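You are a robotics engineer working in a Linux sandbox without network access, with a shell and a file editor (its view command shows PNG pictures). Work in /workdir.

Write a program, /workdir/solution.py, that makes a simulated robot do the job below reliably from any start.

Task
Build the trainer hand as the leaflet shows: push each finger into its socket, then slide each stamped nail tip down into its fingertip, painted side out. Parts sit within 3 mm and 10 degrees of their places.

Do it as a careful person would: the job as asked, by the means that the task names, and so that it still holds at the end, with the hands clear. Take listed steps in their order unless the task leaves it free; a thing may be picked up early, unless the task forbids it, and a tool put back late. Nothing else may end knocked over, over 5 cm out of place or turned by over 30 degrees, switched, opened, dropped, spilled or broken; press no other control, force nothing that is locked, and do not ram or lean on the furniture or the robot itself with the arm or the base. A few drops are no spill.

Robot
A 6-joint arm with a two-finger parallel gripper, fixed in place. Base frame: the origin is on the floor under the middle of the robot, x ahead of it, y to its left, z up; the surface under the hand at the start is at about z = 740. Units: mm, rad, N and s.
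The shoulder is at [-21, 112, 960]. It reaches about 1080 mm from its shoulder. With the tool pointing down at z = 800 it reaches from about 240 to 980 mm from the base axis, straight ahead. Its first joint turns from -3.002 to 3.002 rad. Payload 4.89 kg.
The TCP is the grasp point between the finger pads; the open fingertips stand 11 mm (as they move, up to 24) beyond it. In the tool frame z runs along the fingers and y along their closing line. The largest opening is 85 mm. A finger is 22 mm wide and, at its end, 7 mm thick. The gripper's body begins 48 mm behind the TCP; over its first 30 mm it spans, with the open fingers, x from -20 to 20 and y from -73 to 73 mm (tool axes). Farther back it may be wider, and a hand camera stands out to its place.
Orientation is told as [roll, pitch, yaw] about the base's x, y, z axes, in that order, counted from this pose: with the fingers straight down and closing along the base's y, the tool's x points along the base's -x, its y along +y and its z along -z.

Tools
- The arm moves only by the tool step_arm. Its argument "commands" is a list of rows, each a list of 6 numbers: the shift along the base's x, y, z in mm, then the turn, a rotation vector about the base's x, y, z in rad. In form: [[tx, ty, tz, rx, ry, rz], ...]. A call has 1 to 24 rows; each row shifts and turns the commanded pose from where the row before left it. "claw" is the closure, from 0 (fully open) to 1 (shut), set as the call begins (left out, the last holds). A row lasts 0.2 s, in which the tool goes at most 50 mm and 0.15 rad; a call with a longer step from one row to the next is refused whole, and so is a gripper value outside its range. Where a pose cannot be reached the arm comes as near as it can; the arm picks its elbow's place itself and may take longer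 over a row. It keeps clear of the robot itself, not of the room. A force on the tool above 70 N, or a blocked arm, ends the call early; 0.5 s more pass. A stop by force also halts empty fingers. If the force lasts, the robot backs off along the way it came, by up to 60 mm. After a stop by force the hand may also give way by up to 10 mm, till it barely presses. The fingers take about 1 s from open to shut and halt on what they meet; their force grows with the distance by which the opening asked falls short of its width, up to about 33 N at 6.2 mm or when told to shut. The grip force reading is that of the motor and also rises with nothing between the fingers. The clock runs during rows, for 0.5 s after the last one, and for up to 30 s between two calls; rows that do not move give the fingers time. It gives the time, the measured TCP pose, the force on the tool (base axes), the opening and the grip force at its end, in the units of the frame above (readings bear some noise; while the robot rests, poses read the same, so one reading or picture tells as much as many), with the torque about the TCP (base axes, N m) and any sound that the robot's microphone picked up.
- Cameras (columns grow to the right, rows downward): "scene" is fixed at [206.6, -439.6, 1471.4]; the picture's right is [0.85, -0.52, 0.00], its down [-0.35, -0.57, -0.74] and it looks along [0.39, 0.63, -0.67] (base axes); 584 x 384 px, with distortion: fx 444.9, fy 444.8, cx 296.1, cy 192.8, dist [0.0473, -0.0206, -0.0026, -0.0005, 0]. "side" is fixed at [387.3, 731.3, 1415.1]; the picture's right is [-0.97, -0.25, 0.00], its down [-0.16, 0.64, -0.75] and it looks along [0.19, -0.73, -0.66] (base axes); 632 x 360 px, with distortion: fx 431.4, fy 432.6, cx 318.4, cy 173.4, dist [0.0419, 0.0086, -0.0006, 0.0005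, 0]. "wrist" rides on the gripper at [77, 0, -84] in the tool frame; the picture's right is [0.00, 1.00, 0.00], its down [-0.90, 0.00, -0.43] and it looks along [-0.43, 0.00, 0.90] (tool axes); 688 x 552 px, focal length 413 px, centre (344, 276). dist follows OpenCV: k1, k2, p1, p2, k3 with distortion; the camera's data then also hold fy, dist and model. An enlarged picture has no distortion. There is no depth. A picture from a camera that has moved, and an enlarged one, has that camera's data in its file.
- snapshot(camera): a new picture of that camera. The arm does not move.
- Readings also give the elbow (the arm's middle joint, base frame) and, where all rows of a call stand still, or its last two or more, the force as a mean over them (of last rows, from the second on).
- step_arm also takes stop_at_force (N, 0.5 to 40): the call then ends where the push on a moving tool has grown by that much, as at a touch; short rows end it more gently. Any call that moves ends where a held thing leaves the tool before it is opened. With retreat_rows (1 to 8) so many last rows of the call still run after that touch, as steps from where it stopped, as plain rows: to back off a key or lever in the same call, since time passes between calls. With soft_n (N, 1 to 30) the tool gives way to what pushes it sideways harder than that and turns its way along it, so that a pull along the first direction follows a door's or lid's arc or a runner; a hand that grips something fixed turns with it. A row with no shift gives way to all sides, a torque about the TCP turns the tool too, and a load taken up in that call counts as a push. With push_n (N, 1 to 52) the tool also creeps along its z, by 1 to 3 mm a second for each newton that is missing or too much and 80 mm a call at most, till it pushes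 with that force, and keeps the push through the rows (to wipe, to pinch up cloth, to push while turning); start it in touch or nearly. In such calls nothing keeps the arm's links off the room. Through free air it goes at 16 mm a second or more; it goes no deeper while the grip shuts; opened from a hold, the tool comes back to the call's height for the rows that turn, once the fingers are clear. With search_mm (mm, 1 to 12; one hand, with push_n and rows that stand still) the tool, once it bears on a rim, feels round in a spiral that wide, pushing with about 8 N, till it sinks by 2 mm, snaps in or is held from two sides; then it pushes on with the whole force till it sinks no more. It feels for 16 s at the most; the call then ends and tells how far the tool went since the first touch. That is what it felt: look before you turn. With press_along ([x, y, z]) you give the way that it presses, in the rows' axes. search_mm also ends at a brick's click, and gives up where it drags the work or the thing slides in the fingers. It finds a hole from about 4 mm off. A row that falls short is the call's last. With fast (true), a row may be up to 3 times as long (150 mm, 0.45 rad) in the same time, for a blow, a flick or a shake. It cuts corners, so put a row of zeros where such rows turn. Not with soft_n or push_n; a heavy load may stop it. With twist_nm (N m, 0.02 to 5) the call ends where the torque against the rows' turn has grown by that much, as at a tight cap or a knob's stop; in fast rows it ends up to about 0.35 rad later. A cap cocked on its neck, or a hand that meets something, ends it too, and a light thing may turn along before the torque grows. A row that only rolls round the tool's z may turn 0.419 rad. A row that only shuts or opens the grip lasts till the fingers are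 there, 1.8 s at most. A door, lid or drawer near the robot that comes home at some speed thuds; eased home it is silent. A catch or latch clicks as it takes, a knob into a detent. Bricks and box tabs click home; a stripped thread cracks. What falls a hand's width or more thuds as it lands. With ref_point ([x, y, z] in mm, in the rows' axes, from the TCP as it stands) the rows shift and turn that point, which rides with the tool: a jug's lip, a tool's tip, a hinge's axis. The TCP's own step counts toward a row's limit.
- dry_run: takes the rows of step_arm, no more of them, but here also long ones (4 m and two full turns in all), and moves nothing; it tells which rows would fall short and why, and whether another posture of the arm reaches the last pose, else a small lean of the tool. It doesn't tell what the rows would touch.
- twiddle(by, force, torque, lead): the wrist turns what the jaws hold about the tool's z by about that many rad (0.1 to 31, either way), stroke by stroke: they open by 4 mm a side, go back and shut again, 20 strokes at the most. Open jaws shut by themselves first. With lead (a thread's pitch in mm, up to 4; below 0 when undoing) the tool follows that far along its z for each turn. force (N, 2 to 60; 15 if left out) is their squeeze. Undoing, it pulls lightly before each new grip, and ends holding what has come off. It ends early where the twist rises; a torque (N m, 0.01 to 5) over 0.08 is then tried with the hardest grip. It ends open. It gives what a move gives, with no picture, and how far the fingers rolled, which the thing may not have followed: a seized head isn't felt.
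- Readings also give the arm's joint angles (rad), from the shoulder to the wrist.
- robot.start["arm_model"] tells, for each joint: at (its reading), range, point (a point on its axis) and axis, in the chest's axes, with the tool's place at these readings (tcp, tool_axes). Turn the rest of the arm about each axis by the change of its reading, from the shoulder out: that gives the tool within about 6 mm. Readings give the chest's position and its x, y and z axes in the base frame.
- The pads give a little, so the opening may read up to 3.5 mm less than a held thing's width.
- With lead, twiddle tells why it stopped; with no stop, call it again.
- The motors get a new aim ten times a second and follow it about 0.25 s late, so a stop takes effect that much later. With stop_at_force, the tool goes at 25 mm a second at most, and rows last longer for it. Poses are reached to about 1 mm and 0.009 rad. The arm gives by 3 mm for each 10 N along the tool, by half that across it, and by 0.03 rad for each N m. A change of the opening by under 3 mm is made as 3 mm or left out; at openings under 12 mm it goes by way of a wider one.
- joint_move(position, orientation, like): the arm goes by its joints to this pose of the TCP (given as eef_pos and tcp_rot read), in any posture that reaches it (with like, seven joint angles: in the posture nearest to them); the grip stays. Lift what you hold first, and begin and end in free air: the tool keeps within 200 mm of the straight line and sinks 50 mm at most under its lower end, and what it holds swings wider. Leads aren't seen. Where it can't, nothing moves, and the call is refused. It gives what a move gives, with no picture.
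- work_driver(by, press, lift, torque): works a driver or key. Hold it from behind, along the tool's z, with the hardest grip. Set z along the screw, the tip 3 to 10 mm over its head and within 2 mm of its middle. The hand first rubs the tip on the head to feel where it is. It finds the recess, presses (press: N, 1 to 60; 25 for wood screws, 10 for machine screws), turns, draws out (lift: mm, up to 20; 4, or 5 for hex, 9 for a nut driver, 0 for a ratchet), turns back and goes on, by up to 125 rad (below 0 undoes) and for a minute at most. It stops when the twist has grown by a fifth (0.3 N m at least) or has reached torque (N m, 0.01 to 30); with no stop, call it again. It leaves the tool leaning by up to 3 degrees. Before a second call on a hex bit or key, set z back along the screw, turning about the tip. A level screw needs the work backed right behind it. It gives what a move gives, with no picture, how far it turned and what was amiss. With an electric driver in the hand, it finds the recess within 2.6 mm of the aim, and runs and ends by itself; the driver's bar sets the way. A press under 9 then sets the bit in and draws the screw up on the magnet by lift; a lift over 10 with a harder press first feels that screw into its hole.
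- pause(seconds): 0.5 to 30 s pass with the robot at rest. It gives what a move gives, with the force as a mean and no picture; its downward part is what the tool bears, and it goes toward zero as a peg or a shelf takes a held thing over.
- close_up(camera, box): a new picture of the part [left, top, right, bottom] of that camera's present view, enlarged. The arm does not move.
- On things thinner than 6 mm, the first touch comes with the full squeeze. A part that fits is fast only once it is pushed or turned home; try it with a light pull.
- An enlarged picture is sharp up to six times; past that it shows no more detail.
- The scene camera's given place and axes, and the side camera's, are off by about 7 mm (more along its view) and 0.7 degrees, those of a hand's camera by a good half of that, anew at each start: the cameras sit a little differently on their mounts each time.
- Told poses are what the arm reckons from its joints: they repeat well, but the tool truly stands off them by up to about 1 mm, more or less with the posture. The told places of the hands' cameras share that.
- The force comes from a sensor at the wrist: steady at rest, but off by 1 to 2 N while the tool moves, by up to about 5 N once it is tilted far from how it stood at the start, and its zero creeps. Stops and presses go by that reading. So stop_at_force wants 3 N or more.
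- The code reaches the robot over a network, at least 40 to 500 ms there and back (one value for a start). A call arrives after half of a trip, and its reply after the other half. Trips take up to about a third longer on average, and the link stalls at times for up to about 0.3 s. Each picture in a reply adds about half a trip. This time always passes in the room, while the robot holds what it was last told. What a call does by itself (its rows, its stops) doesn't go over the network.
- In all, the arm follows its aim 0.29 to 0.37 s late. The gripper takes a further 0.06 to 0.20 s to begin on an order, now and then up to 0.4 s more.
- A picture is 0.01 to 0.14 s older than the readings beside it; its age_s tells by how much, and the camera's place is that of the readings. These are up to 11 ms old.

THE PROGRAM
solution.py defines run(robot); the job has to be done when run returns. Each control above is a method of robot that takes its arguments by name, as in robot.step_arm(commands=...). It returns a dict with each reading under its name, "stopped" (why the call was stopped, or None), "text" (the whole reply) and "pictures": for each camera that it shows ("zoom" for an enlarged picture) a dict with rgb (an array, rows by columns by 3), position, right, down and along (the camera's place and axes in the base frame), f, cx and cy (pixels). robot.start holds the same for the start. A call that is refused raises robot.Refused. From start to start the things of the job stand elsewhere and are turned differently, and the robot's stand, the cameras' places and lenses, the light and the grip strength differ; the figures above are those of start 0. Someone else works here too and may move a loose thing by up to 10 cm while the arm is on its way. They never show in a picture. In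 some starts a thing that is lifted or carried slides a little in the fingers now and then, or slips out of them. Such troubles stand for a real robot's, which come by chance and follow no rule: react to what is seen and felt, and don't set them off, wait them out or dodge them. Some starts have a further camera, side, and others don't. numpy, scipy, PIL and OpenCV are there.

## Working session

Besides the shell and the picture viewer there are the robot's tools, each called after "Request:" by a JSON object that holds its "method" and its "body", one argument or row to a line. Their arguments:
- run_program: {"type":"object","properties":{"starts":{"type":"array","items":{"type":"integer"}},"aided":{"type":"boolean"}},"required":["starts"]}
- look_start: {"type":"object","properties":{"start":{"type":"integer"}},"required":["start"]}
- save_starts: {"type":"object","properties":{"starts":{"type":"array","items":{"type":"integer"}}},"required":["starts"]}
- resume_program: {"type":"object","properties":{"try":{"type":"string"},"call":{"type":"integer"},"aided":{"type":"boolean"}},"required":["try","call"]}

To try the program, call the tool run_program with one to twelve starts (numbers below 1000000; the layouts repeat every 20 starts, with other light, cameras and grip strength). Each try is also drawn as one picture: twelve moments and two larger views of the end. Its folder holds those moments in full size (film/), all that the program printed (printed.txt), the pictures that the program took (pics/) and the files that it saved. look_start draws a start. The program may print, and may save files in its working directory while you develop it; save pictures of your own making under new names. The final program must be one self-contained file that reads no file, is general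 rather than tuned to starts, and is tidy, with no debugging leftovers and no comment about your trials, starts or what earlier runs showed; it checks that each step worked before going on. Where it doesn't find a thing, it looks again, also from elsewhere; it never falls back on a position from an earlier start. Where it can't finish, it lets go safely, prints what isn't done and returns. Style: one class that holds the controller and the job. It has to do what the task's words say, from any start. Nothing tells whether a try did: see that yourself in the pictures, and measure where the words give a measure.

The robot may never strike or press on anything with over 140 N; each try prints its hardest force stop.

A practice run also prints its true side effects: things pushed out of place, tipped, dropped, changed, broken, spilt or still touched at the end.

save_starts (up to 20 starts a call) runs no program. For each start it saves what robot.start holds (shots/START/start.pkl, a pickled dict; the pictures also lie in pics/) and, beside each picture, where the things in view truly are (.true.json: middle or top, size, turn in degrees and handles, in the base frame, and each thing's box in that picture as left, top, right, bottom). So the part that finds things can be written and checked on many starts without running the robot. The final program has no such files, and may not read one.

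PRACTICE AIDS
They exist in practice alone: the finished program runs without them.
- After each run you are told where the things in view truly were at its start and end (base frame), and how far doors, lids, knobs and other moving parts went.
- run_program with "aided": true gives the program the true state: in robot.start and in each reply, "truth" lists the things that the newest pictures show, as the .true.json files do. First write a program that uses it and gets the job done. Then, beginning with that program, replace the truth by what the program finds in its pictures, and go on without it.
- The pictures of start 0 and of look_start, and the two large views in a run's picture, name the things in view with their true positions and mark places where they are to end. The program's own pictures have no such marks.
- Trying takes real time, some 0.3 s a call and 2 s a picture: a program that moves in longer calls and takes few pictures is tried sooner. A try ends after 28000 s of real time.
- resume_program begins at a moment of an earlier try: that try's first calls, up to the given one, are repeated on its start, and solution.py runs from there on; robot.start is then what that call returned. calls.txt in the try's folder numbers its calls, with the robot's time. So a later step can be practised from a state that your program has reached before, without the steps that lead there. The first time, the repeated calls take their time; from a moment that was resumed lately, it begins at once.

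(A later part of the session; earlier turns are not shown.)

```bash
cd /workdir && sed -n 1,330p src/b_job.py
```

```text
def skin(view):
    return (view.red > .07) & (view.yellow > -.15) & (view.light > 22)


def odd_colour(view, surfaces, unseen):
    """The pixels whose colour is unlike that of the surface there: one of these, topmost first, or the table."""
    colour = np.clip(np.dstack([view.red, view.yellow, view.light / 500]) * 100 + 128, 0, 255).astype(np.uint8)
    size = min(201, int(36 * view.focal / (view.pose[2, 3] - surfaces[0][1][2, 3])) | 1)
    odd, rest = ~unseen & (view.light > 12), ~unseen
    for mask in [covered(view, [surface]) for surface in surfaces] + [rest]:
        own, rest = rest & mask, rest & ~mask
        if own.any():
            filled = np.where(own[..., None], colour, np.median(colour[own], axis=0).astype(np.uint8))
            change = colour - cv2.medianBlur(filled, size).astype(float)
            shaded = change[..., 2] < -1.5
            alike = np.where(shaded, norm(change[..., :2], axis=2) < 25, norm(change, axis=2) < 7)
            odd &= ~(alike & (cv2.dilate(own.astype(np.uint8), None, iterations=2) > 0))
    return odd


def skin_at(view, shape, place):
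    """Whether skin shows where an upright finger at this pose would have it."""
    body = covered(view, [(model([box((-5, -4), (-5, 5), (shape.top - 35, shape.top - 18))]), place)])
    return body.any() and skin(view)[body].mean() > .7


def paint_at(view, place):
    """The nail tip whose paint shows where a tip at this pose would have it, or None."""
    face = covered(view, [(model([box((-1.5, -1), (-3.5, 3.5), (26, 33))]), place)])
    face &= ~covered(view, view.hand, 1)
    if face.sum() < 12:
        return None
    red, yellow = np.median(view.red[face]), np.percentile(view.yellow[face], 70)
    if red > .2 and np.median(view.yellow[face]) < -.6:
        return SWIRL
    if red < -.17:
        return PENGUIN
    return SNOWFLAKE if -.36 < yellow < -.1 else None


def front_at(view, place):
    """The nail tip whose painted side shows at this pose, or None. The plain back may look white, too."""
    paint, face = paint_at(view, place), covered(view, [(model([box((-.1, .1), (-4, 4), (13, 30))]), place)])
    plain = not face.any() or np.ptp(np.percentile(view.yellow[face], (3, 97))) < .25
    return None if paint is SNOWFLAKE and plain else paint


GOOD = .42      # the least match of a model that is really there


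def fit_in_hole(view, shape, seat, depth, others):
    """Fits a part that is home at this seat or stands proud of it. A nail tip may also be caught askew."""
    found = best(fit_pose([view], shape, shift(z=depth * share) @ seat, (.3, .6, 1, 0, .02 * shape.nail, .03), (4, 1.5, .8), others)
                 for share in (0, .3, .6))
    if not shape.nail or found.match > GOOD + .2:
        return found
    askew = [fit_pose([view], shape, seat @ shift(z=depth) @ turn('XY', *lean) @ shift(z=-3),
                      (1, 1.5, 2, .08, .08, .1), (5, 2, 1), others) for lean in product(range(-36, 37, 12), repeat=2)]
    return best([found] + [fit for fit in askew if fit.match > GOOD + .15 and front_at(view, fit.pose)])


# ---------------------------------------------------------------- the robot and its job

TABLE_HEIGHT = 740                      # roughly; the board's height is measured
FOCAL, PICTURE = 413, np.array([688, 552])
YAW_LIMIT, ARM_SKEW = 160, 12           # degrees; the wrist lies to the left of the arm's plane
OPENINGS, CLAWS = (0, 8.2, 17.2, 24.1, 38.3, 59.1, 77.2, 85.1), (1, .9, .8, .72, .55, .3, .1, 0)
REACH = 885                             # from the shoulder to the wrist
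WORK_AREA = (340, 450)                  # how far from the board's middle parts are looked for
FENCE = model([box((410, 900), (-900, 900), (0, 900)), box((-900, 900), (-900, -580), (0, 900))])
GAP = 11                                # how much wider than a part the jaws open
REST, DOWN = [0] * 6, (0, 0, -1)
TRIES = 6


class HandBuilder:
    """Drives the arm and builds the hand. A step that fails raises RuntimeError and is tried anew."""

    def __init__(self, robot):
        self.robot = robot
        self.shoulder = np.add(robot.start['chest position'], robot.start['arm_model']['point'][0])
        self.correction = np.eye(4)     # the wrist camera's true pose in its told one
        self.calibrated = False
        self.bias, self.pictures = np.zeros(3), 0   # the camera's told place less the arm's reading
        self.tint = np.zeros(2)         # the table's redness and yellowness
        self.board = self.palm = None
        self.furniture = []             # (model, pose) of table and leaflet
        self.loose = []                 # parts that are yet to be fitted
        self.seated = {}                # (place, is a nail tip) -> (model, pose on the palm)
        self.held = None                # a part, with its pose in the tool frame as `grip`
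        self.setbacks = Counter()       # by step
        self.note(robot.start)

    # ------------------------------------------------------------ moving

    def note(self, reply):
        self.reply, self.opening = reply, reply['opening']
        self.tool = pose(Rotation.from_euler('xyz', reply['tcp_rot']).as_matrix(), reply['eef_pos'] + self.bias) @ HOME

    def step(self, rows, **options):
        """Runs rows of step_arm and tells why they were stopped, if so."""
        for first in range(0, len(rows), 24):
            self.note(self.robot.step_arm(commands=np.array(rows[first:first + 24], float).tolist(), **options))
            if self.reply['stopped']:
                break
        stopped, part = self.reply['stopped'], self.held
        if part and (self.opening < max(part.width / 2, part.width - 2.5) or 'left the tool' in str(stopped)):
            self.held = None
            raise RuntimeError(f'the {part.shape.name} slipped out of the jaws')
        return stopped

    @staticmethod
    def path(poses, stride=45, swing=8):
        """Poses at short steps through the given ones. The yaw never goes by way of 180 degrees."""
        result = [poses[0]]
        for ends in zip(poses, poses[1:]):
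            start, end = (np.r_[p[:3, 3], Rotation.from_matrix((p @ HOME)[:3, :3]).as_euler('ZYX', degrees=True)]
                          for p in ends)
            count = int(np.ceil(max(norm((end - start)[:3]) / stride, norm((end - start)[3:]) / swing)))
            result += [shift(*at[:3]) @ turn('ZYX', *at[3:]) @ HOME for at in np.linspace(start, end, count + 1)[1:]]
        return result

    def within_reach(self, tool):
        """The pose, drawn towards the robot as far as the arm's length asks."""
        wrist = apply(tool, (0, 0, -WRIST)) - self.shoulder
        share = np.sqrt(max(0, REACH ** 2 - wrist[2] ** 2)) / norm(wrist[:2])
        return shift(*wrist[:2] * min(0, share - 1)) @ tool

    def rows(self, targets, stride=45, swing=8):
        poses = [self.tool, *map(self.within_reach, self.path([self.tool, *targets], stride, swing)[1:])]
        return [np.r_[b[:3, 3] - a[:3, 3], untwist(b @ inv(a))[3:]] for a, b in zip(poses, poses[1:])]

    def move(self, *targets, opening=None):
        """Goes straight through the poses and comes to rest."""
        options = {} if opening is None else {'claw': float(np.interp(opening, OPENINGS, CLAWS))}
        stopped = self.step(self.rows(targets) + [REST] * 2, **options)
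        miss = untwist(inv(targets[-1]) @ self.tool)
        if norm(miss[:3]) > 5 or norm(miss[3:]) > .05:
            raise RuntimeError(f'the arm did not get there ({stopped})')

    def ease(self, target):
        """Goes slowly to the pose, and back again if it meets something."""
        start = self.tool
        if self.step(self.rows([target], 20) + [REST] * 2, stop_at_force=9):
            self.move(start)
            raise RuntimeError('something is in the way')

    def set_jaws(self, opening):
        self.step([REST], claw=float(np.interp(opening, OPENINGS, CLAWS)))
        self.step([REST])

    def feel(self, way, strides, force):
        """Advances along `way` by these steps until the force rises. Tells whether it did."""
        return bool(self.step([np.r_[np.multiply(way, stride), 0, 0, 0] for stride in strides], stop_at_force=force))

    def things(self, without=None):
        """All that is known to stand about, as (model, pose) pairs."""
        things = self.furniture + [(part.shape, part.pose) for part in self.loose if part is not without]
        if self.board is not None:
            things.append((BOARD, self.board))
        return things + self.hand()

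    def hand(self):
        return [] if self.palm is None else [(PALM, self.palm), *carried(self.palm, self.seated.values())]

    def load(self):
        return [(self.held.shape, self.held.grip)] if self.held else []

    def room(self, tool, opening, things, load=()):
        """The gap that the gripper would have at this pose. The arm has to keep 8 mm more."""
        fence = [] if self.board is None else [(FENCE, self.board)]
        return min(clearance(carried(tool, [*gripper(round(opening)), (CAMERA, np.eye(4)), *load]), things),
                   clearance(arm(tool, self.shoulder), things + fence, 33) - 8)

    def route(self, target, opening):
        """Up as far as needed, across, and down to the target."""
        things = self.things()
        for lift in range(0, 400, 15):
            height = max(self.tool[2, 3], target[2, 3]) + lift
            above = [shift(z=height - end[2, 3]) @ end for end in (self.tool, target)]
            across = [self.within_reach(at) for at in self.path(above, 30, 15)]
            if all(self.room(at, opening, things, self.load()) > 14 for at in across):
                return [*above, target]
        raise RuntimeError('there is no clear way')

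    def travel(self, target, opening=None, gently=True):
        """Goes clear of everything to the target. The jaws take the new opening on the way."""
        up, above, _ = self.route(target, max(self.opening, opening or 0))
        if opening is not None and opening > self.opening + 3 and self.room(self.tool, opening, self.things()) < 10:
            self.move(self.within_reach(up))
        if gently and above[2, 3] > target[2, 3] + 5:
            self.move(up, self.within_reach(above), opening=opening)
            self.ease(target)
        else:
            self.move(up, above, target, opening=opening)

    def reachable(self, *targets):
        if not all(np.allclose(self.within_reach(target), target) for target in targets):
            return False
        above = shift(z=max(0, targets[0][2, 3] + 150 - self.tool[2, 3])) @ self.tool
        rows = self.rows([above, shift(z=150) @ targets[0], *targets], 1000, 45)
        try:
            return 'row' not in str(self.robot.dry_run(commands=np.array(rows).tolist()).get('would fall short'))
        except self.robot.Refused:
            return False

    # ------------------------------------------------------------ seeing

    def picture(self, points=None, margin=0):
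        """A wrist picture, enlarged about the points if there are any."""
        if points is None:
            picture = self.robot.snapshot(camera='wrist')['pictures']['wrist']
        else:
            seen = apply(inv(self.tool @ MOUNT @ self.correction), np.reshape(points, (-1, 3)))
            pixels = seen[:, :2] / seen[:, 2:] * FOCAL + PICTURE / 2
            size = np.ptp(pixels, axis=0) + 2 * margin * FOCAL / seen[:, 2].min()
            half = PICTURE / 2 * np.clip((size / PICTURE).max(), 1 / 6, 1)
            middle = np.clip((pixels.min(0) + pixels.max(0)) / 2, half, PICTURE - half)
            picture = self.robot.close_up(camera='wrist', box=[*(middle - half).tolist(), *(middle + half).tolist()])
            picture = picture['pictures']['zoom']
        view = make_view(picture, self.correction, self.opening, self.tint)
        self.pictures += 1
        self.bias = self.bias + (view.tool[:3, 3] - self.tool[:3, 3]) / self.pictures
        self.tool = view.tool
        return view

    def look(self, target, back, up, half=None, yaw=0, aside=0):
        """Looks down at the target from so far back, up and to the left of it; from higher if that is safer."""
        things = self.things()
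        for rise in range(0, 400, 25):
            eye = shift(*target) @ turn('z', yaw) @ shift(-back, aside, up + rise)
            tool = self.within_reach(eye @ HOME @ shift(*-MOUNT[:3, 3]))
            if self.room(tool, 85, things, self.load()) > 18:
                break
        self.travel(tool, None if self.held else 85, gently=False)
        if half is None:
            return self.picture()
        return self.picture(apply(shift(*target) @ turn('z', yaw), [(0, -half, 0), (0, half, 0)]))

    def board_yaw(self):
        return heading(self.board[:, 0])

    def board_in(self, view, height):
        """The largest blue patch as a level pose, and whether that is the whole board."""
        clear = ~covered(view, view.hand, 6)
        patches = blobs(clear & (view.yellow < np.median(view.yellow[clear]) - .3) & (view.light > 25))
        if not patches or len(patches[0]) < 2000:
            return None, False
        pixels = np.vstack([patch for patch in patches if len(patch) > len(patches[0]) / 6])
        guess, width, length = rectangle(on_plane(view, pixels, height))
        if abs(length - 2 * BOARD_HALF[1]) > 90 or abs(width - 2 * BOARD_HALF[0]) > 40:
            return guess, False
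        if not self.calibrated:
            height = view.pose[2, 3] - (view.pose[2, 3] - height) * 2 * BOARD_HALF[1] / length
            guess = rectangle(on_plane(view, pixels, height))[0]
        found = fit_pose([view], BOARD, guess, (3, 3, 0 if self.calibrated else 4, 0, 0, .01), (12, 5, 3))
        return found.pose, found.match > GOOD

    def find_board(self):
        """Finds the blue board and returns a picture of all of it."""
        spots = [] if self.board is None else [self.board[:2, 3]]
        height = self.board[2, 3] if self.calibrated else TABLE_HEIGHT + BOARD_THICKNESS
        self.move(self.within_reach(shift(z=max(0, height + 380 - self.tool[2, 3])) @ self.tool))
        for spot in spots + [(620, 50), (620, 300), (620, -150), (800, 0), (450, 0)]:
            for _ in range(3):
                view = self.look((*spot, height), 100, 490)
                if not self.calibrated:
                    self.aim_by_pads(view)
                board, whole = self.board_in(view, height)
                if board is None:
                    break
                if whole and norm(board[:2, 3] - spot) < 40:
                    self.board = board
                    return view
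                spot = board[:2, 3]
        raise RuntimeError('the board is not to be seen')

    def find_furniture(self, view):
        """Takes the table's tint, and finds the leaflet that leans behind the board."""
        table = self.board @ shift(z=-BOARD_THICKNESS)
        strip = covered(view, [(model([box((-160, -95), (-300, 300), (-1, 0))]), table)])
        tint = np.array([np.median(view.red[strip]), np.median(view.yellow[strip])])
        self.tint, view.red, view.yellow = self.tint + tint, view.red - tint[0], view.yellow - tint[1]
        self.furniture = [(model([box((-900, 900), (-1200, 1200), (-60, 0))]), table)]
        behind = covered(view, [(model([box((92, 290), (-450, 450), (-1, 0))]), table)]) & ~covered(view, view.hand, 3)
        patches = [patch for patch in blobs(behind & (view.yellow < -.1), 5) if len(patch) > 450]
        if patches:
            foot = on_plane(view, cv2.convexHull(np.vstack(patches).astype(np.int32)), table[2, 3])
            up = table[:3, :3] @ (135, 0, 265)
            self.furniture.append((model([solid(np.vstack([foot, foot + up, foot + up * (2, 2, 0)]))]), np.eye(4)))

    def find_palm(self, view):
        """Finds the palm by its black base, in a picture from high above."""
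        height = self.board[2, 3]
        clear = ~covered(view, view.hand + self.furniture[1:], 5)
        dark = clear & (view.light < .5 * np.median(view.light)) & (abs(view.red) < .12) & (view.yellow > -.5)
        for patch in blobs(dark)[:3]:
            mask = np.zeros(dark.shape, np.uint8)
            mask[patch[:, 1], patch[:, 0]] = 1
            outline = on_plane(view, np.argwhere(mask > cv2.erode(mask, None))[:, ::-1], height + 12)
            base = shift(z=height) @ base_along(outline)
            guesses = [base @ turn('z', yaw) @ shift(y=-5) for yaw in (0, 180)]
            if self.seated:
                guesses = [max(guesses, key=lambda guess: guess[:, 0] @ self.palm[:, 0])]
            found = best(fit_pose([view], PALM, guess, (4, 4, 0 if self.calibrated else 2, 0, 0, .04), (12, 5, 2.5),
                                  riders=self.seated.values()) for guess in guesses)
            if found.match > GOOD - .1:
                self.palm = found.pose
                return
        raise RuntimeError('the palm is not to be seen')

    def aim_by_pads(self, view):
        """Finds roughly how the camera sits on its mount, from where the pads show."""
        def fit(offset):
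            guess = inv(MOUNT) @ shift(z=offset) @ MOUNT
            found = fit_edges([(view, JAW, [])] * 2,
                              lambda values: [inv(MOUNT @ guess @ twist(values)) @ jaw for jaw in jaw_poses(view.opening)],
                              [3.5] * 3 + [.005] * 3, (11, 4, 1.5, .8))
            found.pose = guess @ twist(found.values)
            return found

        self.correction = best(fit(offset) for offset in range(-15, 16, 3)).pose
        view.pose = view.told @ self.correction

    def aim_camera(self, pad_views, palm_views):
        """Finds just how the camera sits on its mount, from the pads and from the palm seen from several sides."""
        jaws = [(view, jaw) for view in pad_views for jaw in jaw_poses(view.opening)]
        items = [(view, JAW, []) for view, _ in jaws] + [(view, PALM, carried(inv(view.pose), view.hand))
```

```bash
cd /workdir && sed -n 330,660p src/b_job.py
```

```text
        items = [(view, JAW, []) for view, _ in jaws] + [(view, PALM, carried(inv(view.pose), view.hand))
                                                         for view in palm_views]

        def palm(values):
            return self.palm @ twist([*values[6:9], 0, 0, values[9]])

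        def placing(values):
            correction = self.correction @ twist(values[:6])
            return ([inv(MOUNT @ correction) @ jaw for _, jaw in jaws]
                    + [inv(view.told @ correction) @ palm(values) for view in palm_views])

        for reaches in [(6, 3, 1.5), (2, 1, .5, .5)]:
            found = fit_edges(items, placing, [1] * 3 + [.005] * 3 + [1, 1, 1, .01], reaches)
            self.palm, self.correction = palm(found.values), self.correction @ twist(found.values[:6])
        for view in [*pad_views, *palm_views]:
            view.pose = view.told @ self.correction
        if found.match < GOOD + .15:
            raise RuntimeError('the wrist camera cannot be calibrated')

    def look_at_hand(self):
        return self.look(apply(self.palm, (0, 12, 115)), 130, 250, 105, heading(self.palm[:, 0]))

    def calibrate(self, overview):
        """Looks at the palm from three sides, to calibrate the camera and to measure the board's height."""
        top, yaw = apply(self.palm, (0, 10, 60)), self.board_yaw()
        views = [self.look(top, 45, 240, 105, yaw + side) for side in (-90, 90)] + [self.look_at_hand()]
        self.palm = fit_pose(views, PALM, self.palm, (3, 3, 3, 0, 0, .02), (12, 5, 3)).pose
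        self.set_jaws(20)
        pads = self.picture(apply(self.tool, list(product((-11, 11), (-17, 17), (-14, 23)))), 3)
        self.aim_camera([overview, pads], views)
        self.board = fit_pose([overview, *views], BOARD, self.board, (2, 2, 2, 0, 0, .004), (8, 3, 1), self.hand()).pose
        self.calibrated = True
        return views[-1]

    def measure_palm(self):
        view = self.look_at_hand()
        found = fit_pose([view], PALM, self.palm, (2, 2, .3, 0, 0, .02), (8, 3, 1.5, .8),
                         carried(view.tool, self.load()), riders=self.seated.values())
        if found.match < GOOD:
            raise RuntimeError('the palm does not look as it should')
        self.palm = found.pose
        return view

    def check_hand(self, view):
        """Notes which parts sit in their places. One that stands proud counts as loose."""
        known, self.seated = self.seated, {}
        for place, shape in JOB:
            key = place, shape.nail
            if shape.nail and (place, False) not in self.seated:
                continue
            seat = self.palm @ known[key][1] if key in known else self.seat_of(place, shape)
            others = [(PALM, self.palm), *carried(view.tool, self.load()),
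                      *carried(self.palm, [thing for other, thing in {**known, **self.seated}.items() if other != key])]
            found = fit_in_hole(view, shape, seat, shape.depth, others)
            shows = paint_at(view, found.pose) is shape if shape.nail else skin_at(view, shape, found.pose)
            if shows and found.match > GOOD:
                if found.pose[2, 3] - self.seat_of(place, shape)[2, 3] < 2:
                    self.seated[key] = shape, inv(self.palm) @ seat
                else:
                    self.loose.append(Record(shape=shape, pose=found.pose, upright=True))

    def missing(self, kinds):
        """Those of these kinds of which a part is neither fitted nor found."""
        found = [part.shape for part in self.loose] + [shape for shape, _ in (*self.seated.values(), *self.load())]
        return [kind for kind in kinds if sum(shape is kind for shape in found) < sum(shape is kind for _, shape in JOB)]

    def standing_finger(self, views, hole, shapes):
        """The finger that stands in this hole of the rack, with its pose, or None."""
        foot, others = self.board @ shift(*hole[:2]), self.things()
        if not skin_at(views[0], THUMB, foot):
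            return None

        def fit(shape, yaw):
            return fit_pose(views, shape, foot @ turn('z', yaw), (.8, .8, .8, 0, 0, .17), (3, 1.2), others)

        shape = best(fit(shape, yaw) for shape in shapes for yaw in (-30, 30, 90, 180)).shape
        found = best(fit(shape, yaw) for yaw in range(0, 360, 24))
        found = fit_pose(views, shape, found.pose, (.5, .5, .5, 0, 0, .08), (1.5, .8), others)
        return Record(shape=shape, pose=found.pose, upright=True) if found.match > GOOD else None

    def survey_fingers(self):
        middle, yaw = apply(self.board, (-20, 200, 55)), self.board_yaw()
        views = [self.look(middle, 150, 250, 125, yaw), self.look(middle, 30, 260, 125, yaw)]
        for hole in HOLES:
            part = self.missing(FINGERS) and self.standing_finger(views, hole, self.missing(FINGERS))
            if part:
                self.loose.append(part)

    def look_at_nails(self):
        return self.look(apply(self.board, (-22, -195, 20)), 190, 210, 110, self.board_yaw())

    def standing_nail(self, view, slot, likely):
        """The nail tip that stands in this slot of the rack, or None. One that shows its back is the likely one."""
        seat = self.board @ shift(*slot[:2])
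        found = fit_in_hole(view, SWIRL, seat, slot[2], self.things())
        paint, rise = front_at(view, found.pose), found.pose[2, 3] - seat[2, 3]
        if found.match < (GOOD - .1 if paint else GOOD + .05) or not (paint or likely):
            return None
        place = found.pose if found.pose[2, 2] < .99 else shift(z=max(0, rise - .7)) @ seat
        return Record(shape=paint or likely, pose=place @ turn('z', 0 if paint else 180), upright=True)

    def survey_nails(self):
        view = self.look_at_nails()
        parts = [self.standing_nail(view, slot, None) for slot in SLOTS]
        self.loose += filter(None, parts)
        for slot in [slot for slot, part in zip(SLOTS, parts) if not part]:
            self.loose += filter(None, [self.standing_nail(view, slot, kind) for kind in self.missing(NAILS)[:1]])

    def surfaces(self):
        """What a part may lie on besides the table, topmost first: the palm's base, the racks and the board."""
        return [(model(PALM.solids[:1]), self.palm)] + [(model([body]), self.board) for body in BOARD.solids[::-1]]

    def support_under(self, point):
        """The height of the level surface at this spot."""
        for shape, place in self.surfaces():
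            top = shape.solids[0].corners[:, 2].max()
            if (shape.solids[0].planes @ (*apply(inv(place), point)[:2], top - 1, 1)).max() < 0:
                return place[2, 3] + top
        return self.board[2, 3] - BOARD_THICKNESS

    def floors_about(self, point, radius):
        return {self.support_under(point + (x, y, 0)) for x, y in polygon(radius, 8)}

    def stray_patches(self, view, nail, others):
        """The level poses of the patches that may be a lying nail tip, or finger, the likeliest first."""
        unseen = covered(view, standing_out(others, self.board[2, 3] + 20) + view.hand, 2)
        mask = odd_colour(view, self.surfaces(), unseen) if nail else skin(view) & ~unseen
        least, usual, most = ((6, 16), (13, 34), (26, 48)) if nail else ((9, 15), (21, 55), (45, 115))
        patches = [rectangle(on_plane(view, pixels, self.board[2, 3] + (0 if nail else 8))) for pixels in blobs(mask, 5, 30)]
        patches.sort(key=lambda patch: norm(np.log(np.add(patch[1:], 1) / usual)))
        return [place for place, *sides in patches
                if np.less(least, sides).all() and np.less(sides, most).all()
                and (abs((inv(self.board) @ place)[:2, 3]) < WORK_AREA).all()]

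    def lying_part(self, near, shapes, others):
        """Looks closely at a part of one of these shapes that lies near a point. Returns it, or None."""
        nail, yaw = shapes[0].nail, self.board_yaw()
        behind = apply(inv(self.board), near)[0] > 0
        views = [self.look(near, -10 if behind else 25, 230, 60 if nail else 85, yaw)]
        patches = [patch for patch in self.stray_patches(views[0], nail, others) if norm(patch[:3, 3] - near) < 45]
        if not patches:
            return None
        axis = patches[0] @ turn('z', 90)
        middle = axis[:3, 3]
        aside = 90 * np.sign(apply(inv(self.palm), middle)[1])
        views.append(self.look(middle, -10 if behind else 80, 220, 45 if nail else 70, yaw, aside))
        floors = self.floors_about(middle, 14 if nail else 30)
        stances = [(floor, 0) for floor in floors]
        if len(floors) > 1:
            stances += [((min(floors) + max(floors)) / 2, slope) for slope in (-30, -17, 17, 30)]

        def fit(shape, guess, spread, reaches):
            return fit_pose(views, shape, guess, spread, reaches, others, (0, 0, shape.top / 2))

        found = best(fit(shape, shift(z=floor + shape.half[0] - middle[2]) @ axis @ turn('ZYZ', way, 90 + slope, roll)
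                         @ shift(z=-shape.waist), (2.5, 2.5, 4, .09, .09, 0), (12, 4, 1.5, .8))
                     for shape, (floor, slope), way, roll in product(
                         shapes[:1] if nail else shapes, stances, (0, 180), [0] if nail else (0, 90, 180, 270)))
        if nail:
            paint = front_at(views[0], found.pose)
            if paint:
                found.shape = paint
            else:
                found.pose = found.pose @ shift(NAIL_THICKNESS * .6) @ turn('z', 180)
        found = fit(found.shape, found.pose, (1, 1, 1, .03, .03, 0 if nail else .1), (3, 1.5, .8))
        if found.match > GOOD + .05 and any(found.shape is shape for shape in shapes):
            return Record(shape=found.shape, pose=found.pose, upright=False)
        return None

    def survey_strays(self, overview):
        """Searches the table, from one place after another, for the parts that are not in their racks."""
        examined = []
        for eye in [None, (-50, -120), (-50, 180), (-260, -120), (-260, 180), (90, -150), (90, 150), (-100, 360), (-100, -330)]:
            if not self.missing(FINGERS + NAILS):
                return
            view = self.look(apply(self.board, (*eye, 0)), 0, 400, yaw=self.board_yaw()) if eye else overview
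            for kinds in (FINGERS, NAILS):
                for patch in self.stray_patches(view, kinds is NAILS, self.things())[:3]:
                    if self.missing(kinds) and all(norm(patch[:3, 3] - spot) > 6 for spot in examined):
                        examined.append(patch[:3, 3])
                        part = self.lying_part(patch[:3, 3], self.missing(kinds), self.things())
                        self.loose += [part] if part else []

    def survey_hand(self):
        """Finds the board and the palm afresh, and returns the overview. Loose parts go with the board."""
        before = self.board
        overview = self.find_board()
        self.find_furniture(overview)
        for part in self.loose:
            part.pose = self.board @ inv(before) @ part.pose
        self.find_palm(overview)
        self.check_hand(self.measure_palm() if self.calibrated else self.calibrate(overview))
        return overview

    def survey_parts(self, overview):
        """Finds the parts that are not fitted yet."""
        if self.missing(NAILS):
            self.survey_nails()
        if self.missing(FINGERS):
            self.survey_fingers()
        self.survey_strays(overview)

    # ------------------------------------------------------------ taking and placing

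    def grasp(self, part, tool, width):
        """Moves the open jaws in along their length, shuts them on the part and checks its width.

        A nail tip that is taken by its rim would shoot out of the full squeeze, and gets a light one.
        """
        way, by_rim = tool[:3, 2], part.shape.nail and not part.upright
        self.move(shift(*way * -((tool[:3, 3] - self.tool[:3, 3]) @ way)) @ tool)
        distance = (tool[:3, 3] - self.tool[:3, 3]) @ way
        count = int(np.ceil(distance / 4))
        strides = [(distance - 6) / count] * count + [.6] * 10 if by_rim else [distance / count] * count
        if self.feel(way, strides, 3.5 if by_rim else 5) and (tool[:3, 3] - self.tool[:3, 3]) @ way > 3.5:
            self.move(shift(*way * -distance) @ self.tool)
            raise RuntimeError(f'the jaws met something on their way to the {part.shape.name}')
        self.set_jaws(width - 3.5 if by_rim else 0)
        self.loose = [other for other in self.loose if other is not part]
        if abs(self.opening - width) > (2 if by_rim else min(4, .45 * width)):
            self.set_jaws(min(85, max(self.opening, width) + 10))
            self.move(shift(*way * -distance) @ self.tool)
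            raise RuntimeError(f'the jaws missed the {part.shape.name}')
        actual, part.grip = inv(self.tool) @ part.pose, inv(tool) @ part.pose
        part.grip[[0, 2], 3] = actual[[0, 2], 3]
        part.width, part.down, part.setbacks, self.held = self.opening, -tool[2, :3], 0, part

    def check_grip(self, view):
        """Measures how the part sits between the pads, where it may have sunk or turned."""
        part, pads = self.held, shift(z=fingertip(self.opening) - 8)
        item, eye = [(view, part.shape, carried(inv(view.pose), view.hand))], inv(view.pose) @ view.tool

        def fit(sunk, angle, spread, reaches):
            def grip(values):
                return shift(*sunk * part.down) @ pads @ twist(values) @ turn('y', angle) @ inv(pads) @ part.grip

            found = fit_edges(item, lambda values: [eye @ grip(values)], spread, reaches)
            found.grip, found.worth = grip(found.values), found.match - abs(sunk) / 500 - abs(angle) / 300
            return found

        found = fit(0, 0, (.5, .1, .5, .003, .01, .01), (2, 1, .6))
        slid = max((fit(sunk, angle, (1, .1, 1.5, .003, .04, .01), (6, 2.5, 1, .6))
                    for sunk, angle in product(range(0, 16, 3), range(-40, 41, 8))), key=lambda fit: fit.worth)
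        found = slid if slid.worth > found.match + .1 else found
        if found.match < GOOD - .05:
            raise RuntimeError(f'the {part.shape.name} does not sit in the jaws as it should')
        part.grip = found.grip

    def off_seat(self, seat):
        return (self.tool @ self.held.grip)[:3, 3] - seat[:3, 3]

    def enter(self, seat, depth, least=5):
        """Lowers the held part into a hole of this depth. Tells whether it went in by `least` or more."""
        part = self.held
        home = seat @ inv(part.grip)
        if self.room(shift(z=4) @ home, self.opening + GAP, self.things()) < -1:
            return False
        self.ease(shift(z=depth + 11) @ home)
        for count, height in enumerate((7, 4, 2), 1):
            error = self.off_seat(seat)
            self.step([np.r_[-error[:2] / count, depth + height - error[2], 0, 0, 0], REST])
        fine = .7 if part.shape.nail else 1.8
        for aside in [(0, 0), (fine, 0), (-fine, 0), (0, 2.2), (0, -2.2)]:
            if any(aside):
                self.step([np.r_[seat[:3, :3] @ (*aside, depth + 2) - self.off_seat(seat), 0, 0, 0], REST])
            self.feel(DOWN, [1] * 6 + [2] * 5 + [.7] * 9, least + 1)
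            if self.off_seat(seat)[2] < depth - least:
                return True
            self.step([[0, 0, depth + 3 - self.off_seat(seat)[2], 0, 0, 0]])
        return False

    def push_home(self, seat):
        for force in (8, 12):
            self.feel(DOWN, [.6] * int(min(24, max(0, self.off_seat(seat)[2]) / .6 + 12)), force)
            if self.off_seat(seat)[2] < 1:
                break

    def release(self, gap=GAP):
        """Opens the jaws a little, draws them off the part, and returns it."""
        part, self.held = self.held, None
        part.pose = self.tool @ part.grip
        self.set_jaws(min(85, self.opening + gap))
        self.move(self.tool @ shift(z=-part.shape.held_length - 15))
        return part

    def within_limit(self, *tools):
        """Whether the last joint, which makes up for the turn of the first, stays off its ends."""
        for tool in tools:
            bearing, yaw = heading(apply(tool, (0, 0, -WRIST)) - self.shoulder), wrap(heading(tool[:, 1]) - 90)
            if abs(bearing - ARM_SKEW - yaw) > YAW_LIMIT or abs(yaw) > 172:
                return False
        return True

    def grasp_from_above(self, shape, place, seat, things):
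        """The best grasp of an upright part: the tool's pose in the part's frame, its room both where the
        part is and at its seat, and its worth. The camera is best on the outer side, where no taller
        finger hides the seat.
        """
        width = 2 * shape.half[0]
        outer = -90 if apply(inv(self.palm), seat[:3, 3])[1] > 25 else 90
        choices = []
        for side, offset in product((outer, -outer), (0, 2, 4, -2, -4)):
            tool = shift(z=shape.top - shape.held_length + fingertip(width)) @ turn('z', side) @ HOME @ shift(offset)
            room = min(self.room(at @ tool, width + GAP, things) if self.within_limit(at @ tool) else -10
                       for at in (place, seat))
            choices.append(Record(tool=tool, room=room, worth=min(room, 3.5) - (side != outer) - abs(offset) / 10))
        return max(choices, key=lambda choice: choice.worth)

    def take_upright(self, part, seat):
        shape = part.shape
        grasp = self.grasp_from_above(shape, part.pose, seat, self.things(part))
        if grasp.room < 1:
            raise RuntimeError(f'there is no room to take the {shape.name}')
        self.travel(part.pose @ shift(z=shape.held_length + 12) @ grasp.tool, 2 * shape.half[0] + GAP)
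        view = self.picture(apply(part.pose, [(0, 0, shape.top), (0, 0, shape.top - 45)]), 14)
        spread = (.5, .7, .3, 0, .03, .02) if shape.nail else (.8, .8, .3, 0, 0, .06)
        found = fit_pose([view], shape, part.pose, spread, (3, 1.2, .6), self.things(part))
        if found.match < GOOD:
            raise RuntimeError(f'the {shape.name} is no longer where it was')
        change, between_pads = inv(part.pose) @ found.pose, np.array([0, 0, shape.top - shape.held_length / 2])
        part.pose = part.pose @ shift(*apply(change, between_pads) - between_pads) @ turn('z', heading(change[:, 0]))
        self.grasp(part, part.pose @ grasp.tool, 2 * shape.half[0])
        self.move(self.tool @ shift(z=-shape.depth - 20))

    def plan_rack(self, part, grip, width):
        """The best free hole for a part that is held so, and the part's pose in it; or None."""
        shape, things = part.shape, self.things(part)
        seat = self.seat_of(*next(step for step in self.undone() + JOB if step[1] is shape))
        choices = []
        for hole, yaw in product(SLOTS if shape.nail else HOLES, range(0, 360, 180 if shape.nail else 30)):
            place = self.board @ shift(*hole[:2]) @ turn('z', yaw)
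```

```bash
cd /workdir && sed -n 660,1000p src/b_job.py
```

```text
            place = self.board @ shift(*hole[:2]) @ turn('z', yaw)
            tool, taken = place @ inv(grip), [other.pose[:3, 3] for other in self.loose if other is not part]
            if (all(norm(foot - place[:3, 3]) > 10 for foot in taken) and self.within_limit(tool)
                    and clearance([(shape, shift(z=hole[2] + 1) @ place)], things) > 0):
                room = self.room(shift(z=4) @ tool, width + GAP, things)
                if room > 1:
                    worth = self.grasp_from_above(shape, place, seat, things).worth + 2 * tool[:3, 2] @ self.board[:3, 0]
                    choices.append(Record(hole=hole, pose=place, worth=worth + min(room, 2) + room / 100))
        return max(choices, key=lambda choice: choice.worth, default=None)

    def rack(self, spot):
        """Stands the held part in a hole of its rack and lets go of it. Tells whether it went in."""
        part = self.held
        self.travel(shift(z=spot.hole[2] + 30) @ spot.pose @ inv(part.grip))
        view = self.picture([apply(self.board, spot.hole), apply(self.tool @ part.grip, (0, 0, part.shape.top))], 30)
        self.check_grip(view)
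        others = [thing for thing in self.things() if thing[0] is not BOARD] + carried(self.tool, self.load())
        found = fit_pose([view], BOARD, self.board, (.7, .7, .3, 0, 0, 0), (3, 1.2), others)
        if found.match < GOOD:
            raise RuntimeError('the board is no longer where it was')
        seat = shift(*found.pose[:3, 3] - self.board[:3, 3]) @ spot.pose
        if not self.enter(seat, spot.hole[2], 3 if part.shape.nail else 5):
            return False
        if not part.shape.nail:
            self.push_home(seat)
        self.release()
        return True

    # ------------------------------------------------------------ standing a lying part up

    @staticmethod
    def axis_of(part):
        """A level frame at the middle of a lying part's body, with x towards its tip."""
        return shift(*apply(part.pose, (0, 0, part.shape.waist))) @ turn('z', heading(part.pose[:, 2]))

    def lying_grasp(self, part, along, yaw, pitch, aside=0):
        """A grasp of a lying part: the tool's pose, the jaws' width on it and round it, and their room.

        The pads stay just off the floor for a finger, and touch it for a nail tip.
        """
        shape, axis = part.shape, self.axis_of(part)
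        endwise = yaw % 180 == 90
        width = shape.top if endwise else 2 * np.interp(abs(part.pose[2, 0]), (0, 1), shape.half)
        opening = min(85, width + (7 if shape.nail else GAP))
        tool = axis @ shift(along) @ turn('ZY', yaw, pitch) @ HOME @ shift(aside, 0, 3 - fingertip(width))
        bottom = axis[2, 3] - shape.half[0]
        floor = max([bottom - 3] + [floor for floor in self.floors_about(axis[:3, 3], 20) if floor < bottom + 3])
        lowest = apply(tool, [(x, 0, fingertip(width)) for x in (-11, 11)])[:, 2].min()
        tool = shift(z=floor + (-1.5 if shape.nail else .8) - lowest) @ tool
        things = standing_out(self.things(part), floor + 2)
        room = min(self.room(tool @ shift(z=-back), opening, things) for back in (0, 20, 40))
        return Record(tool=tool, width=width, opening=opening, room=min(room, self.room(shift(z=40) @ tool, width, things)))

    def propped_grasp(self, part):
        """The grasp of a nail tip that is propped on an edge, with the pads' corners reaching under its sides."""
        width, things = 2 * part.shape.half[1], self.things(part)
        axis = self.axis_of(part) @ turn('y', -np.degrees(np.arcsin(part.pose[2, 2])))
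        for along, under in product((1, 0, -1, -2, -3), (4.6, 4)):
            tool = axis @ shift(along, 0, -under) @ turn('y', 62) @ HOME @ shift(11, 0, -fingertip(width))
            if min(self.room(tool @ shift(z=-back), width + 8, things) for back in (0, 20, 40)) > .7:
                return Record(tool=tool, width=width, opening=width + 8)
        return None

    def slanted_grasp(self, part):
        """The grasp from which a turn of the wrist stands the part up, or None if there is no room for it."""
        grasp = self.propped_grasp(part) if part.shape.nail else self.lying_grasp(part, -5, 0, 45)
        if grasp and (part.shape.nail or grasp.room > 6) and self.within_limit(grasp.tool) and self.reachable(grasp.tool):
            return grasp
        return None

    def take_lying(self, part, grasp):
        self.travel(grasp.tool @ shift(z=-40), grasp.opening)
        view = self.picture(apply(part.pose, [(0, 0, 0), (0, 0, part.shape.top)]), 16)
        middle = self.axis_of(part)
        found = fit_edges([(view, part.shape, carried(inv(view.pose), self.things(part) + view.hand))],
                          lambda values: [inv(view.pose) @ middle @ twist([*values[:2], 0, 0, 0, values[2]])
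                                          @ inv(middle) @ part.pose], (1, 1, .03), (3, 1.2, .8))
        if found.match < GOOD - .1:
            raise RuntimeError(f'the {part.shape.name} is no longer where it was')
        drift = shift(*middle[:3, :2] @ found.values[:2])
        part.pose = drift @ part.pose
        self.grasp(part, drift @ grasp.tool, grasp.width)
        self.move(shift(z=45) @ self.tool)

    def laying_spots(self, shape):
        """Level frames at which to let go of a part, each with the frame in which it then comes to rest.

        A finger lies in front of the board. A nail tip tilts off the board's edge and stays propped on it.
        """
        if not shape.nail:
            return [[self.board @ shift(-150, y, shape.half[0] - BOARD_THICKNESS) @ turn('z', yaw)] * 2
                    for y, yaw in product((200, 60, -150), (90, -90, 45, -45))]
        half_x, half_y = BOARD_HALF
        edges = [self.board @ shift(x, y) @ turn('z', yaw) for x, y, yaw in
                 [(-half_x, -215, 0), (-half_x, 200, 0), (55, -half_y, 90), (-55, half_y, -90)]]
        middle = shift(-7.5, 0, shape.half[0])
        return [(edge @ middle, edge @ turn('y', -17) @ middle) for edge in edges]

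    @staticmethod
    def ways_to_take(shape, pitches):
        """Arguments for lying_grasp: across a finger's body, and over the ends of a part that is short enough."""
        reach = shape.top - shape.waist - 10
        across = product((0, reach, -reach), (0, 180), pitches, [0])
        endwise = product([shape.top / 2 - shape.waist], (90, -90), pitches, (0, 5, -5))
        return [*([] if shape.nail else across), *(endwise if shape.top + GAP < 85 else [])]

    def plan_lay_out(self, part):
        """A grasp of a lying part and the tool's pose for laying it down where a slanted grasp has room, or None."""
        shape, axis, things = part.shape, self.axis_of(part), self.things(part)
        if shape.nail and abs(part.pose[2, 2]) > .1:
            return None
        grasps = [(self.lying_grasp(part, *way), (abs(way[0]) + abs(way[2]) + abs(way[3])) / 15)
                  for way in self.ways_to_take(shape, (0, 20, -20, 40, -40))]
        grasps.sort(key=lambda pair: pair[1] - min(pair[0].room, 6))
        for (grasp, _), (spot, rest) in product(grasps, self.laying_spots(shape)):
            laid, tool = Record(shape=shape, pose=rest @ inv(axis) @ part.pose), spot @ inv(axis) @ grasp.tool
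            if (grasp.room > 1.5 and self.within_limit(grasp.tool, tool)
                    and self.room(tool, grasp.opening, standing_out(things, spot[2, 3])) > 10
                    and self.reachable(grasp.tool, tool) and self.slanted_grasp(laid)):
                return grasp, tool
        return None

    def lay_out(self, part, grasp, tool):
        self.take_lying(part, grasp)
        self.travel(shift(z=25) @ tool)
        self.feel(DOWN, [4] * 4 + [.8] * 16, 4)
        self.loose.append(self.release())

    def plan_drag(self, part):
        """The tool's pose for pressing on a lying part, and the shortest way to where it can be taken from above."""
        shape, axis, rise = part.shape, self.axis_of(part), part.pose[2, 2]
        spot = apply(part.pose, (0, 0, shape.waist - np.clip(40 * rise, -12, 12))) + (0, 0, shape.half[0])
        floor = min(self.floors_about(spot, 5))
        flat = (shift(z=floor + shape.half[0] - axis[2, 3]) @ axis @ turn('y', np.degrees(np.arcsin(rise)))
                @ inv(axis) @ part.pose)
        things = standing_out(self.things(part), floor + 2)
        tools = [shift(*spot) @ turn('ZY', yaw, pitch) @ HOME @ shift(11 * np.sign(pitch), 0, -fingertip(0))
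                 for pitch in (0, 20, -20, 40, -40) for yaw in sorted(range(-165, 166, 15), key=abs)]
        tools = [tool for tool in tools if self.within_limit(tool)
                 and min(self.room(tool @ shift(z=-back), 0, things) for back in (0, 15, 30)) > 2]
        least = min(clearance([(shape, flat)], things), 1) - .5
        for length, way in product((20, 35, 50, 70, 100), level(polygon(1, 16), 0) if tools else []):
            stages = [shift(*way * length * share) for share in (.1, .25, .5, .75, 1)]
            moved = Record(shape=shape, pose=stages[-1] @ flat)
            if (all(clearance([(shape, stage @ flat)], things) > least for stage in stages)
                    and any(self.lying_grasp(moved, *way).room > 6 for way in self.ways_to_take(shape, [0])[:2])):
                for tool in tools:
                    if all(self.room(stage @ tool, 0, things) > 2 for stage in stages) and self.reachable(tool):
                        return tool, stages[-1]
        raise RuntimeError(f'there is no room to take the {shape.name}')

    def drag(self, part):
        """Presses on a lying part with the shut jaws and draws it away from what hems it in."""
        self.loose = [other for other in self.loose if other is not part]
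        tool, way = self.plan_drag(part)
        self.travel(tool @ shift(z=-25), 0)
        self.feel(tool[:3, 2], [4] * 4 + [1] * 20, 4)
        self.step([REST] * 5 + self.rows([way @ self.tool], 1), push_n=6, press_along=DOWN)
        self.move(self.tool @ shift(z=-25))
        part.pose = way @ part.pose
        self.loose.append(part)

    def stand_up(self, part):
        """Stands a lying part in a free hole of its rack, from where it can be taken from above."""
        shape, grasp = part.shape, self.slanted_grasp(part)
        for _ in range(4):
            if grasp:
                break
            plan = self.plan_lay_out(part)
            if plan:
                self.lay_out(part, *plan)
            else:
                self.drag(part)
            seen = self.lying_part(self.axis_of(part)[:3, 3], [shape], self.things(part))
            if not seen:
                raise RuntimeError(f'the {shape.name} is not where it was put')
            part.pose = seen.pose
            grasp = self.slanted_grasp(part)
        spot = grasp and self.plan_rack(part, inv(grasp.tool) @ part.pose, grasp.width)
        if not spot:
            raise RuntimeError(f'there is no room to stand the {shape.name} up')
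        self.take_lying(part, grasp)
        if not self.rack(spot):
            raise RuntimeError(f'the {shape.name} does not go into the rack')
        if shape.nail:
            part = self.standing_nail(self.look_at_nails(), spot.hole, shape)
        else:
            middle, yaw = apply(spot.pose, (0, 0, shape.top / 2)), self.board_yaw()
            self.loose.append(part)
            views = [self.look(middle, 110, 200, 65, yaw), self.look(middle, 10, 220, 50, yaw)]
            self.loose.pop()
            part = self.standing_finger(views, spot.hole, [shape])
        if not part or part.shape is not shape:
            raise RuntimeError(f'the {shape.name} does not stand in the rack')
        self.loose.append(part)
        return part

    # ------------------------------------------------------------ the job

    def seat_of(self, place, shape):
        """The pose of a part that is home in this place."""
        if not shape.nail:
            return self.palm @ shift(*SOCKETS[place]) @ shift(z=-PEG)
        finger, on_palm = self.seated.get((place, False)) or (KINDS[place], shift(*SOCKETS[place]) @ shift(z=-PEG))
        return self.palm @ on_palm @ shift(SLOT_WALL - NAIL_THICKNESS / 2 - .15, 0, finger.top - SLOT_DEPTH)

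    def sight_seat(self, view, place, shape):
        """Measures the socket, or the fingertip, that is about to take the held part."""
        load = carried(self.tool, self.load())
        if not shape.nail:
            found = fit_pose([view], PALM, self.palm, (1, 1, .3, 0, 0, .008), (4, 1.5, .6), load,
                             (0, 0, 100), self.seated.values())
            if found.match < GOOD:
                raise RuntimeError('the palm is no longer where it was')
            self.palm = found.pose
            return
        finger, on_palm = self.seated[place, False]
        others = load + carried(self.palm, [thing for key, thing in self.seated.items() if key != (place, False)])
        found = fit_pose([view], finger, self.palm @ on_palm, (.7, .7, .2, 0, 0, .03), (2.5, 1, .5, .4), others)
        if found.match < GOOD - .05:
            raise RuntimeError(f'the {place} finger is no longer where it was')
        self.seated[place, False] = finger, inv(self.palm) @ found.pose

    def fit_part(self, place, shape):
        """Takes a part of this shape, pushes it home in its place, and checks that it sits there."""
        seat = self.seat_of(place, shape)
        if not self.held:
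            parts = [part for part in self.loose if part.shape is shape]
            if not parts:
                raise RuntimeError(f'no {shape.name} is to be seen')
            self.take_upright(parts[0] if parts[0].upright else self.stand_up(parts[0]), seat)
        part = self.held
        self.travel(shift(z=shape.depth + (25 if shape.nail else 35)) @ seat @ inv(part.grip))
        view = self.picture([apply(seat, (0, 0, shape.depth)), apply(self.tool @ part.grip, (0, 0, shape.top))],
                            11 if shape.nail else 18)
        self.check_grip(view)
        self.sight_seat(view, place, shape)
        seat = self.seat_of(place, shape)
        if not self.enter(seat, shape.depth):
            raise RuntimeError(f'the {shape.name} does not go in')
        self.push_home(seat)
        self.release()
        view = self.picture(apply(seat, [(0, 0, shape.depth), (0, 0, shape.top)]), 14)
        found = fit_pose([view], shape, seat, (.3, .2, 1.5, 0, .01, .04), (4, 1.5, .6), self.things())
        self.seated[place, shape.nail] = shape, inv(self.palm) @ seat
        if found.match < GOOD or abs(found.pose[2, 3] - seat[2, 3]) > 1.8:
            self.check_hand(self.look_at_hand())
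        if (place, shape.nail) not in self.seated:
            raise RuntimeError(f'the {shape.name} does not sit in its place')

    def set_down(self):
        """Lays the held part down on a free spot in front of the board."""
        part, things = self.held, self.things()[1:]
        level_tool = turn('z', self.board_yaw()) @ HOME
        spots = [shift(*apply(self.board, (-150, y, 125))) @ level_tool for y in (60, -60, 180, -180)]
        self.travel(max(spots, key=lambda spot: self.room(shift(z=-110) @ spot, 85, things)))
        self.feel(DOWN, [4] * 36, 4)
        self.release(2 * GAP)

    def recover(self):
        """Finds everything afresh. A part that is held upright gets a second chance before it goes back."""
        part = self.held
        if part:
            self.survey_hand()
            part.setbacks += 1
            if part.upright and part.setbacks < 2 and any(part.shape is shape for _, shape in self.open_steps()[:1]):
                return
            spot = part.setbacks < 3 and self.plan_rack(part, part.grip, part.width)
            if not (spot and self.rack(spot)):
                self.set_down()
        self.loose = []
        self.survey_parts(self.survey_hand())

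    def undone(self):
        return [(place, shape) for place, shape in JOB if (place, shape.nail) not in self.seated]

    def open_steps(self):
        """The steps that can be taken now and have not been given up, in their order."""
        return [(place, shape) for place, shape in self.undone()
                if self.setbacks[place, shape.nail] < TRIES and (not shape.nail or (place, False) in self.seated)]

    def run(self):
        surveyed, finished = False, False
        while not finished and self.setbacks['survey'] < TRIES:
            step = 'survey'
            try:
                if not surveyed:
                    self.recover()
                    surveyed = True
                steps = self.open_steps()
                if steps:
                    step = steps[0][0], steps[0][1].nail
                    self.fit_part(*steps[0])
                    continue
                fitted = len(self.seated)
                self.check_hand(self.look_at_hand())
                if len(self.seated) < fitted:
                    raise RuntimeError('a part has left its place')
                finished = True
            except (RuntimeError, self.robot.Refused) as trouble:
                print(f'Setback: {trouble}')
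                self.setbacks[step] += 1
                surveyed = False
        if self.held:
            self.feel(DOWN, [4] * 130, 4)
            self.set_jaws(min(85, self.opening + 20))
        self.step([[0, 0, 30, 0, 0, 0]] * 3)
        for place, shape in self.undone():
            print(f'Not done: the {shape.name} ({place})')


def run(robot):
    HandBuilder(robot).run()
```

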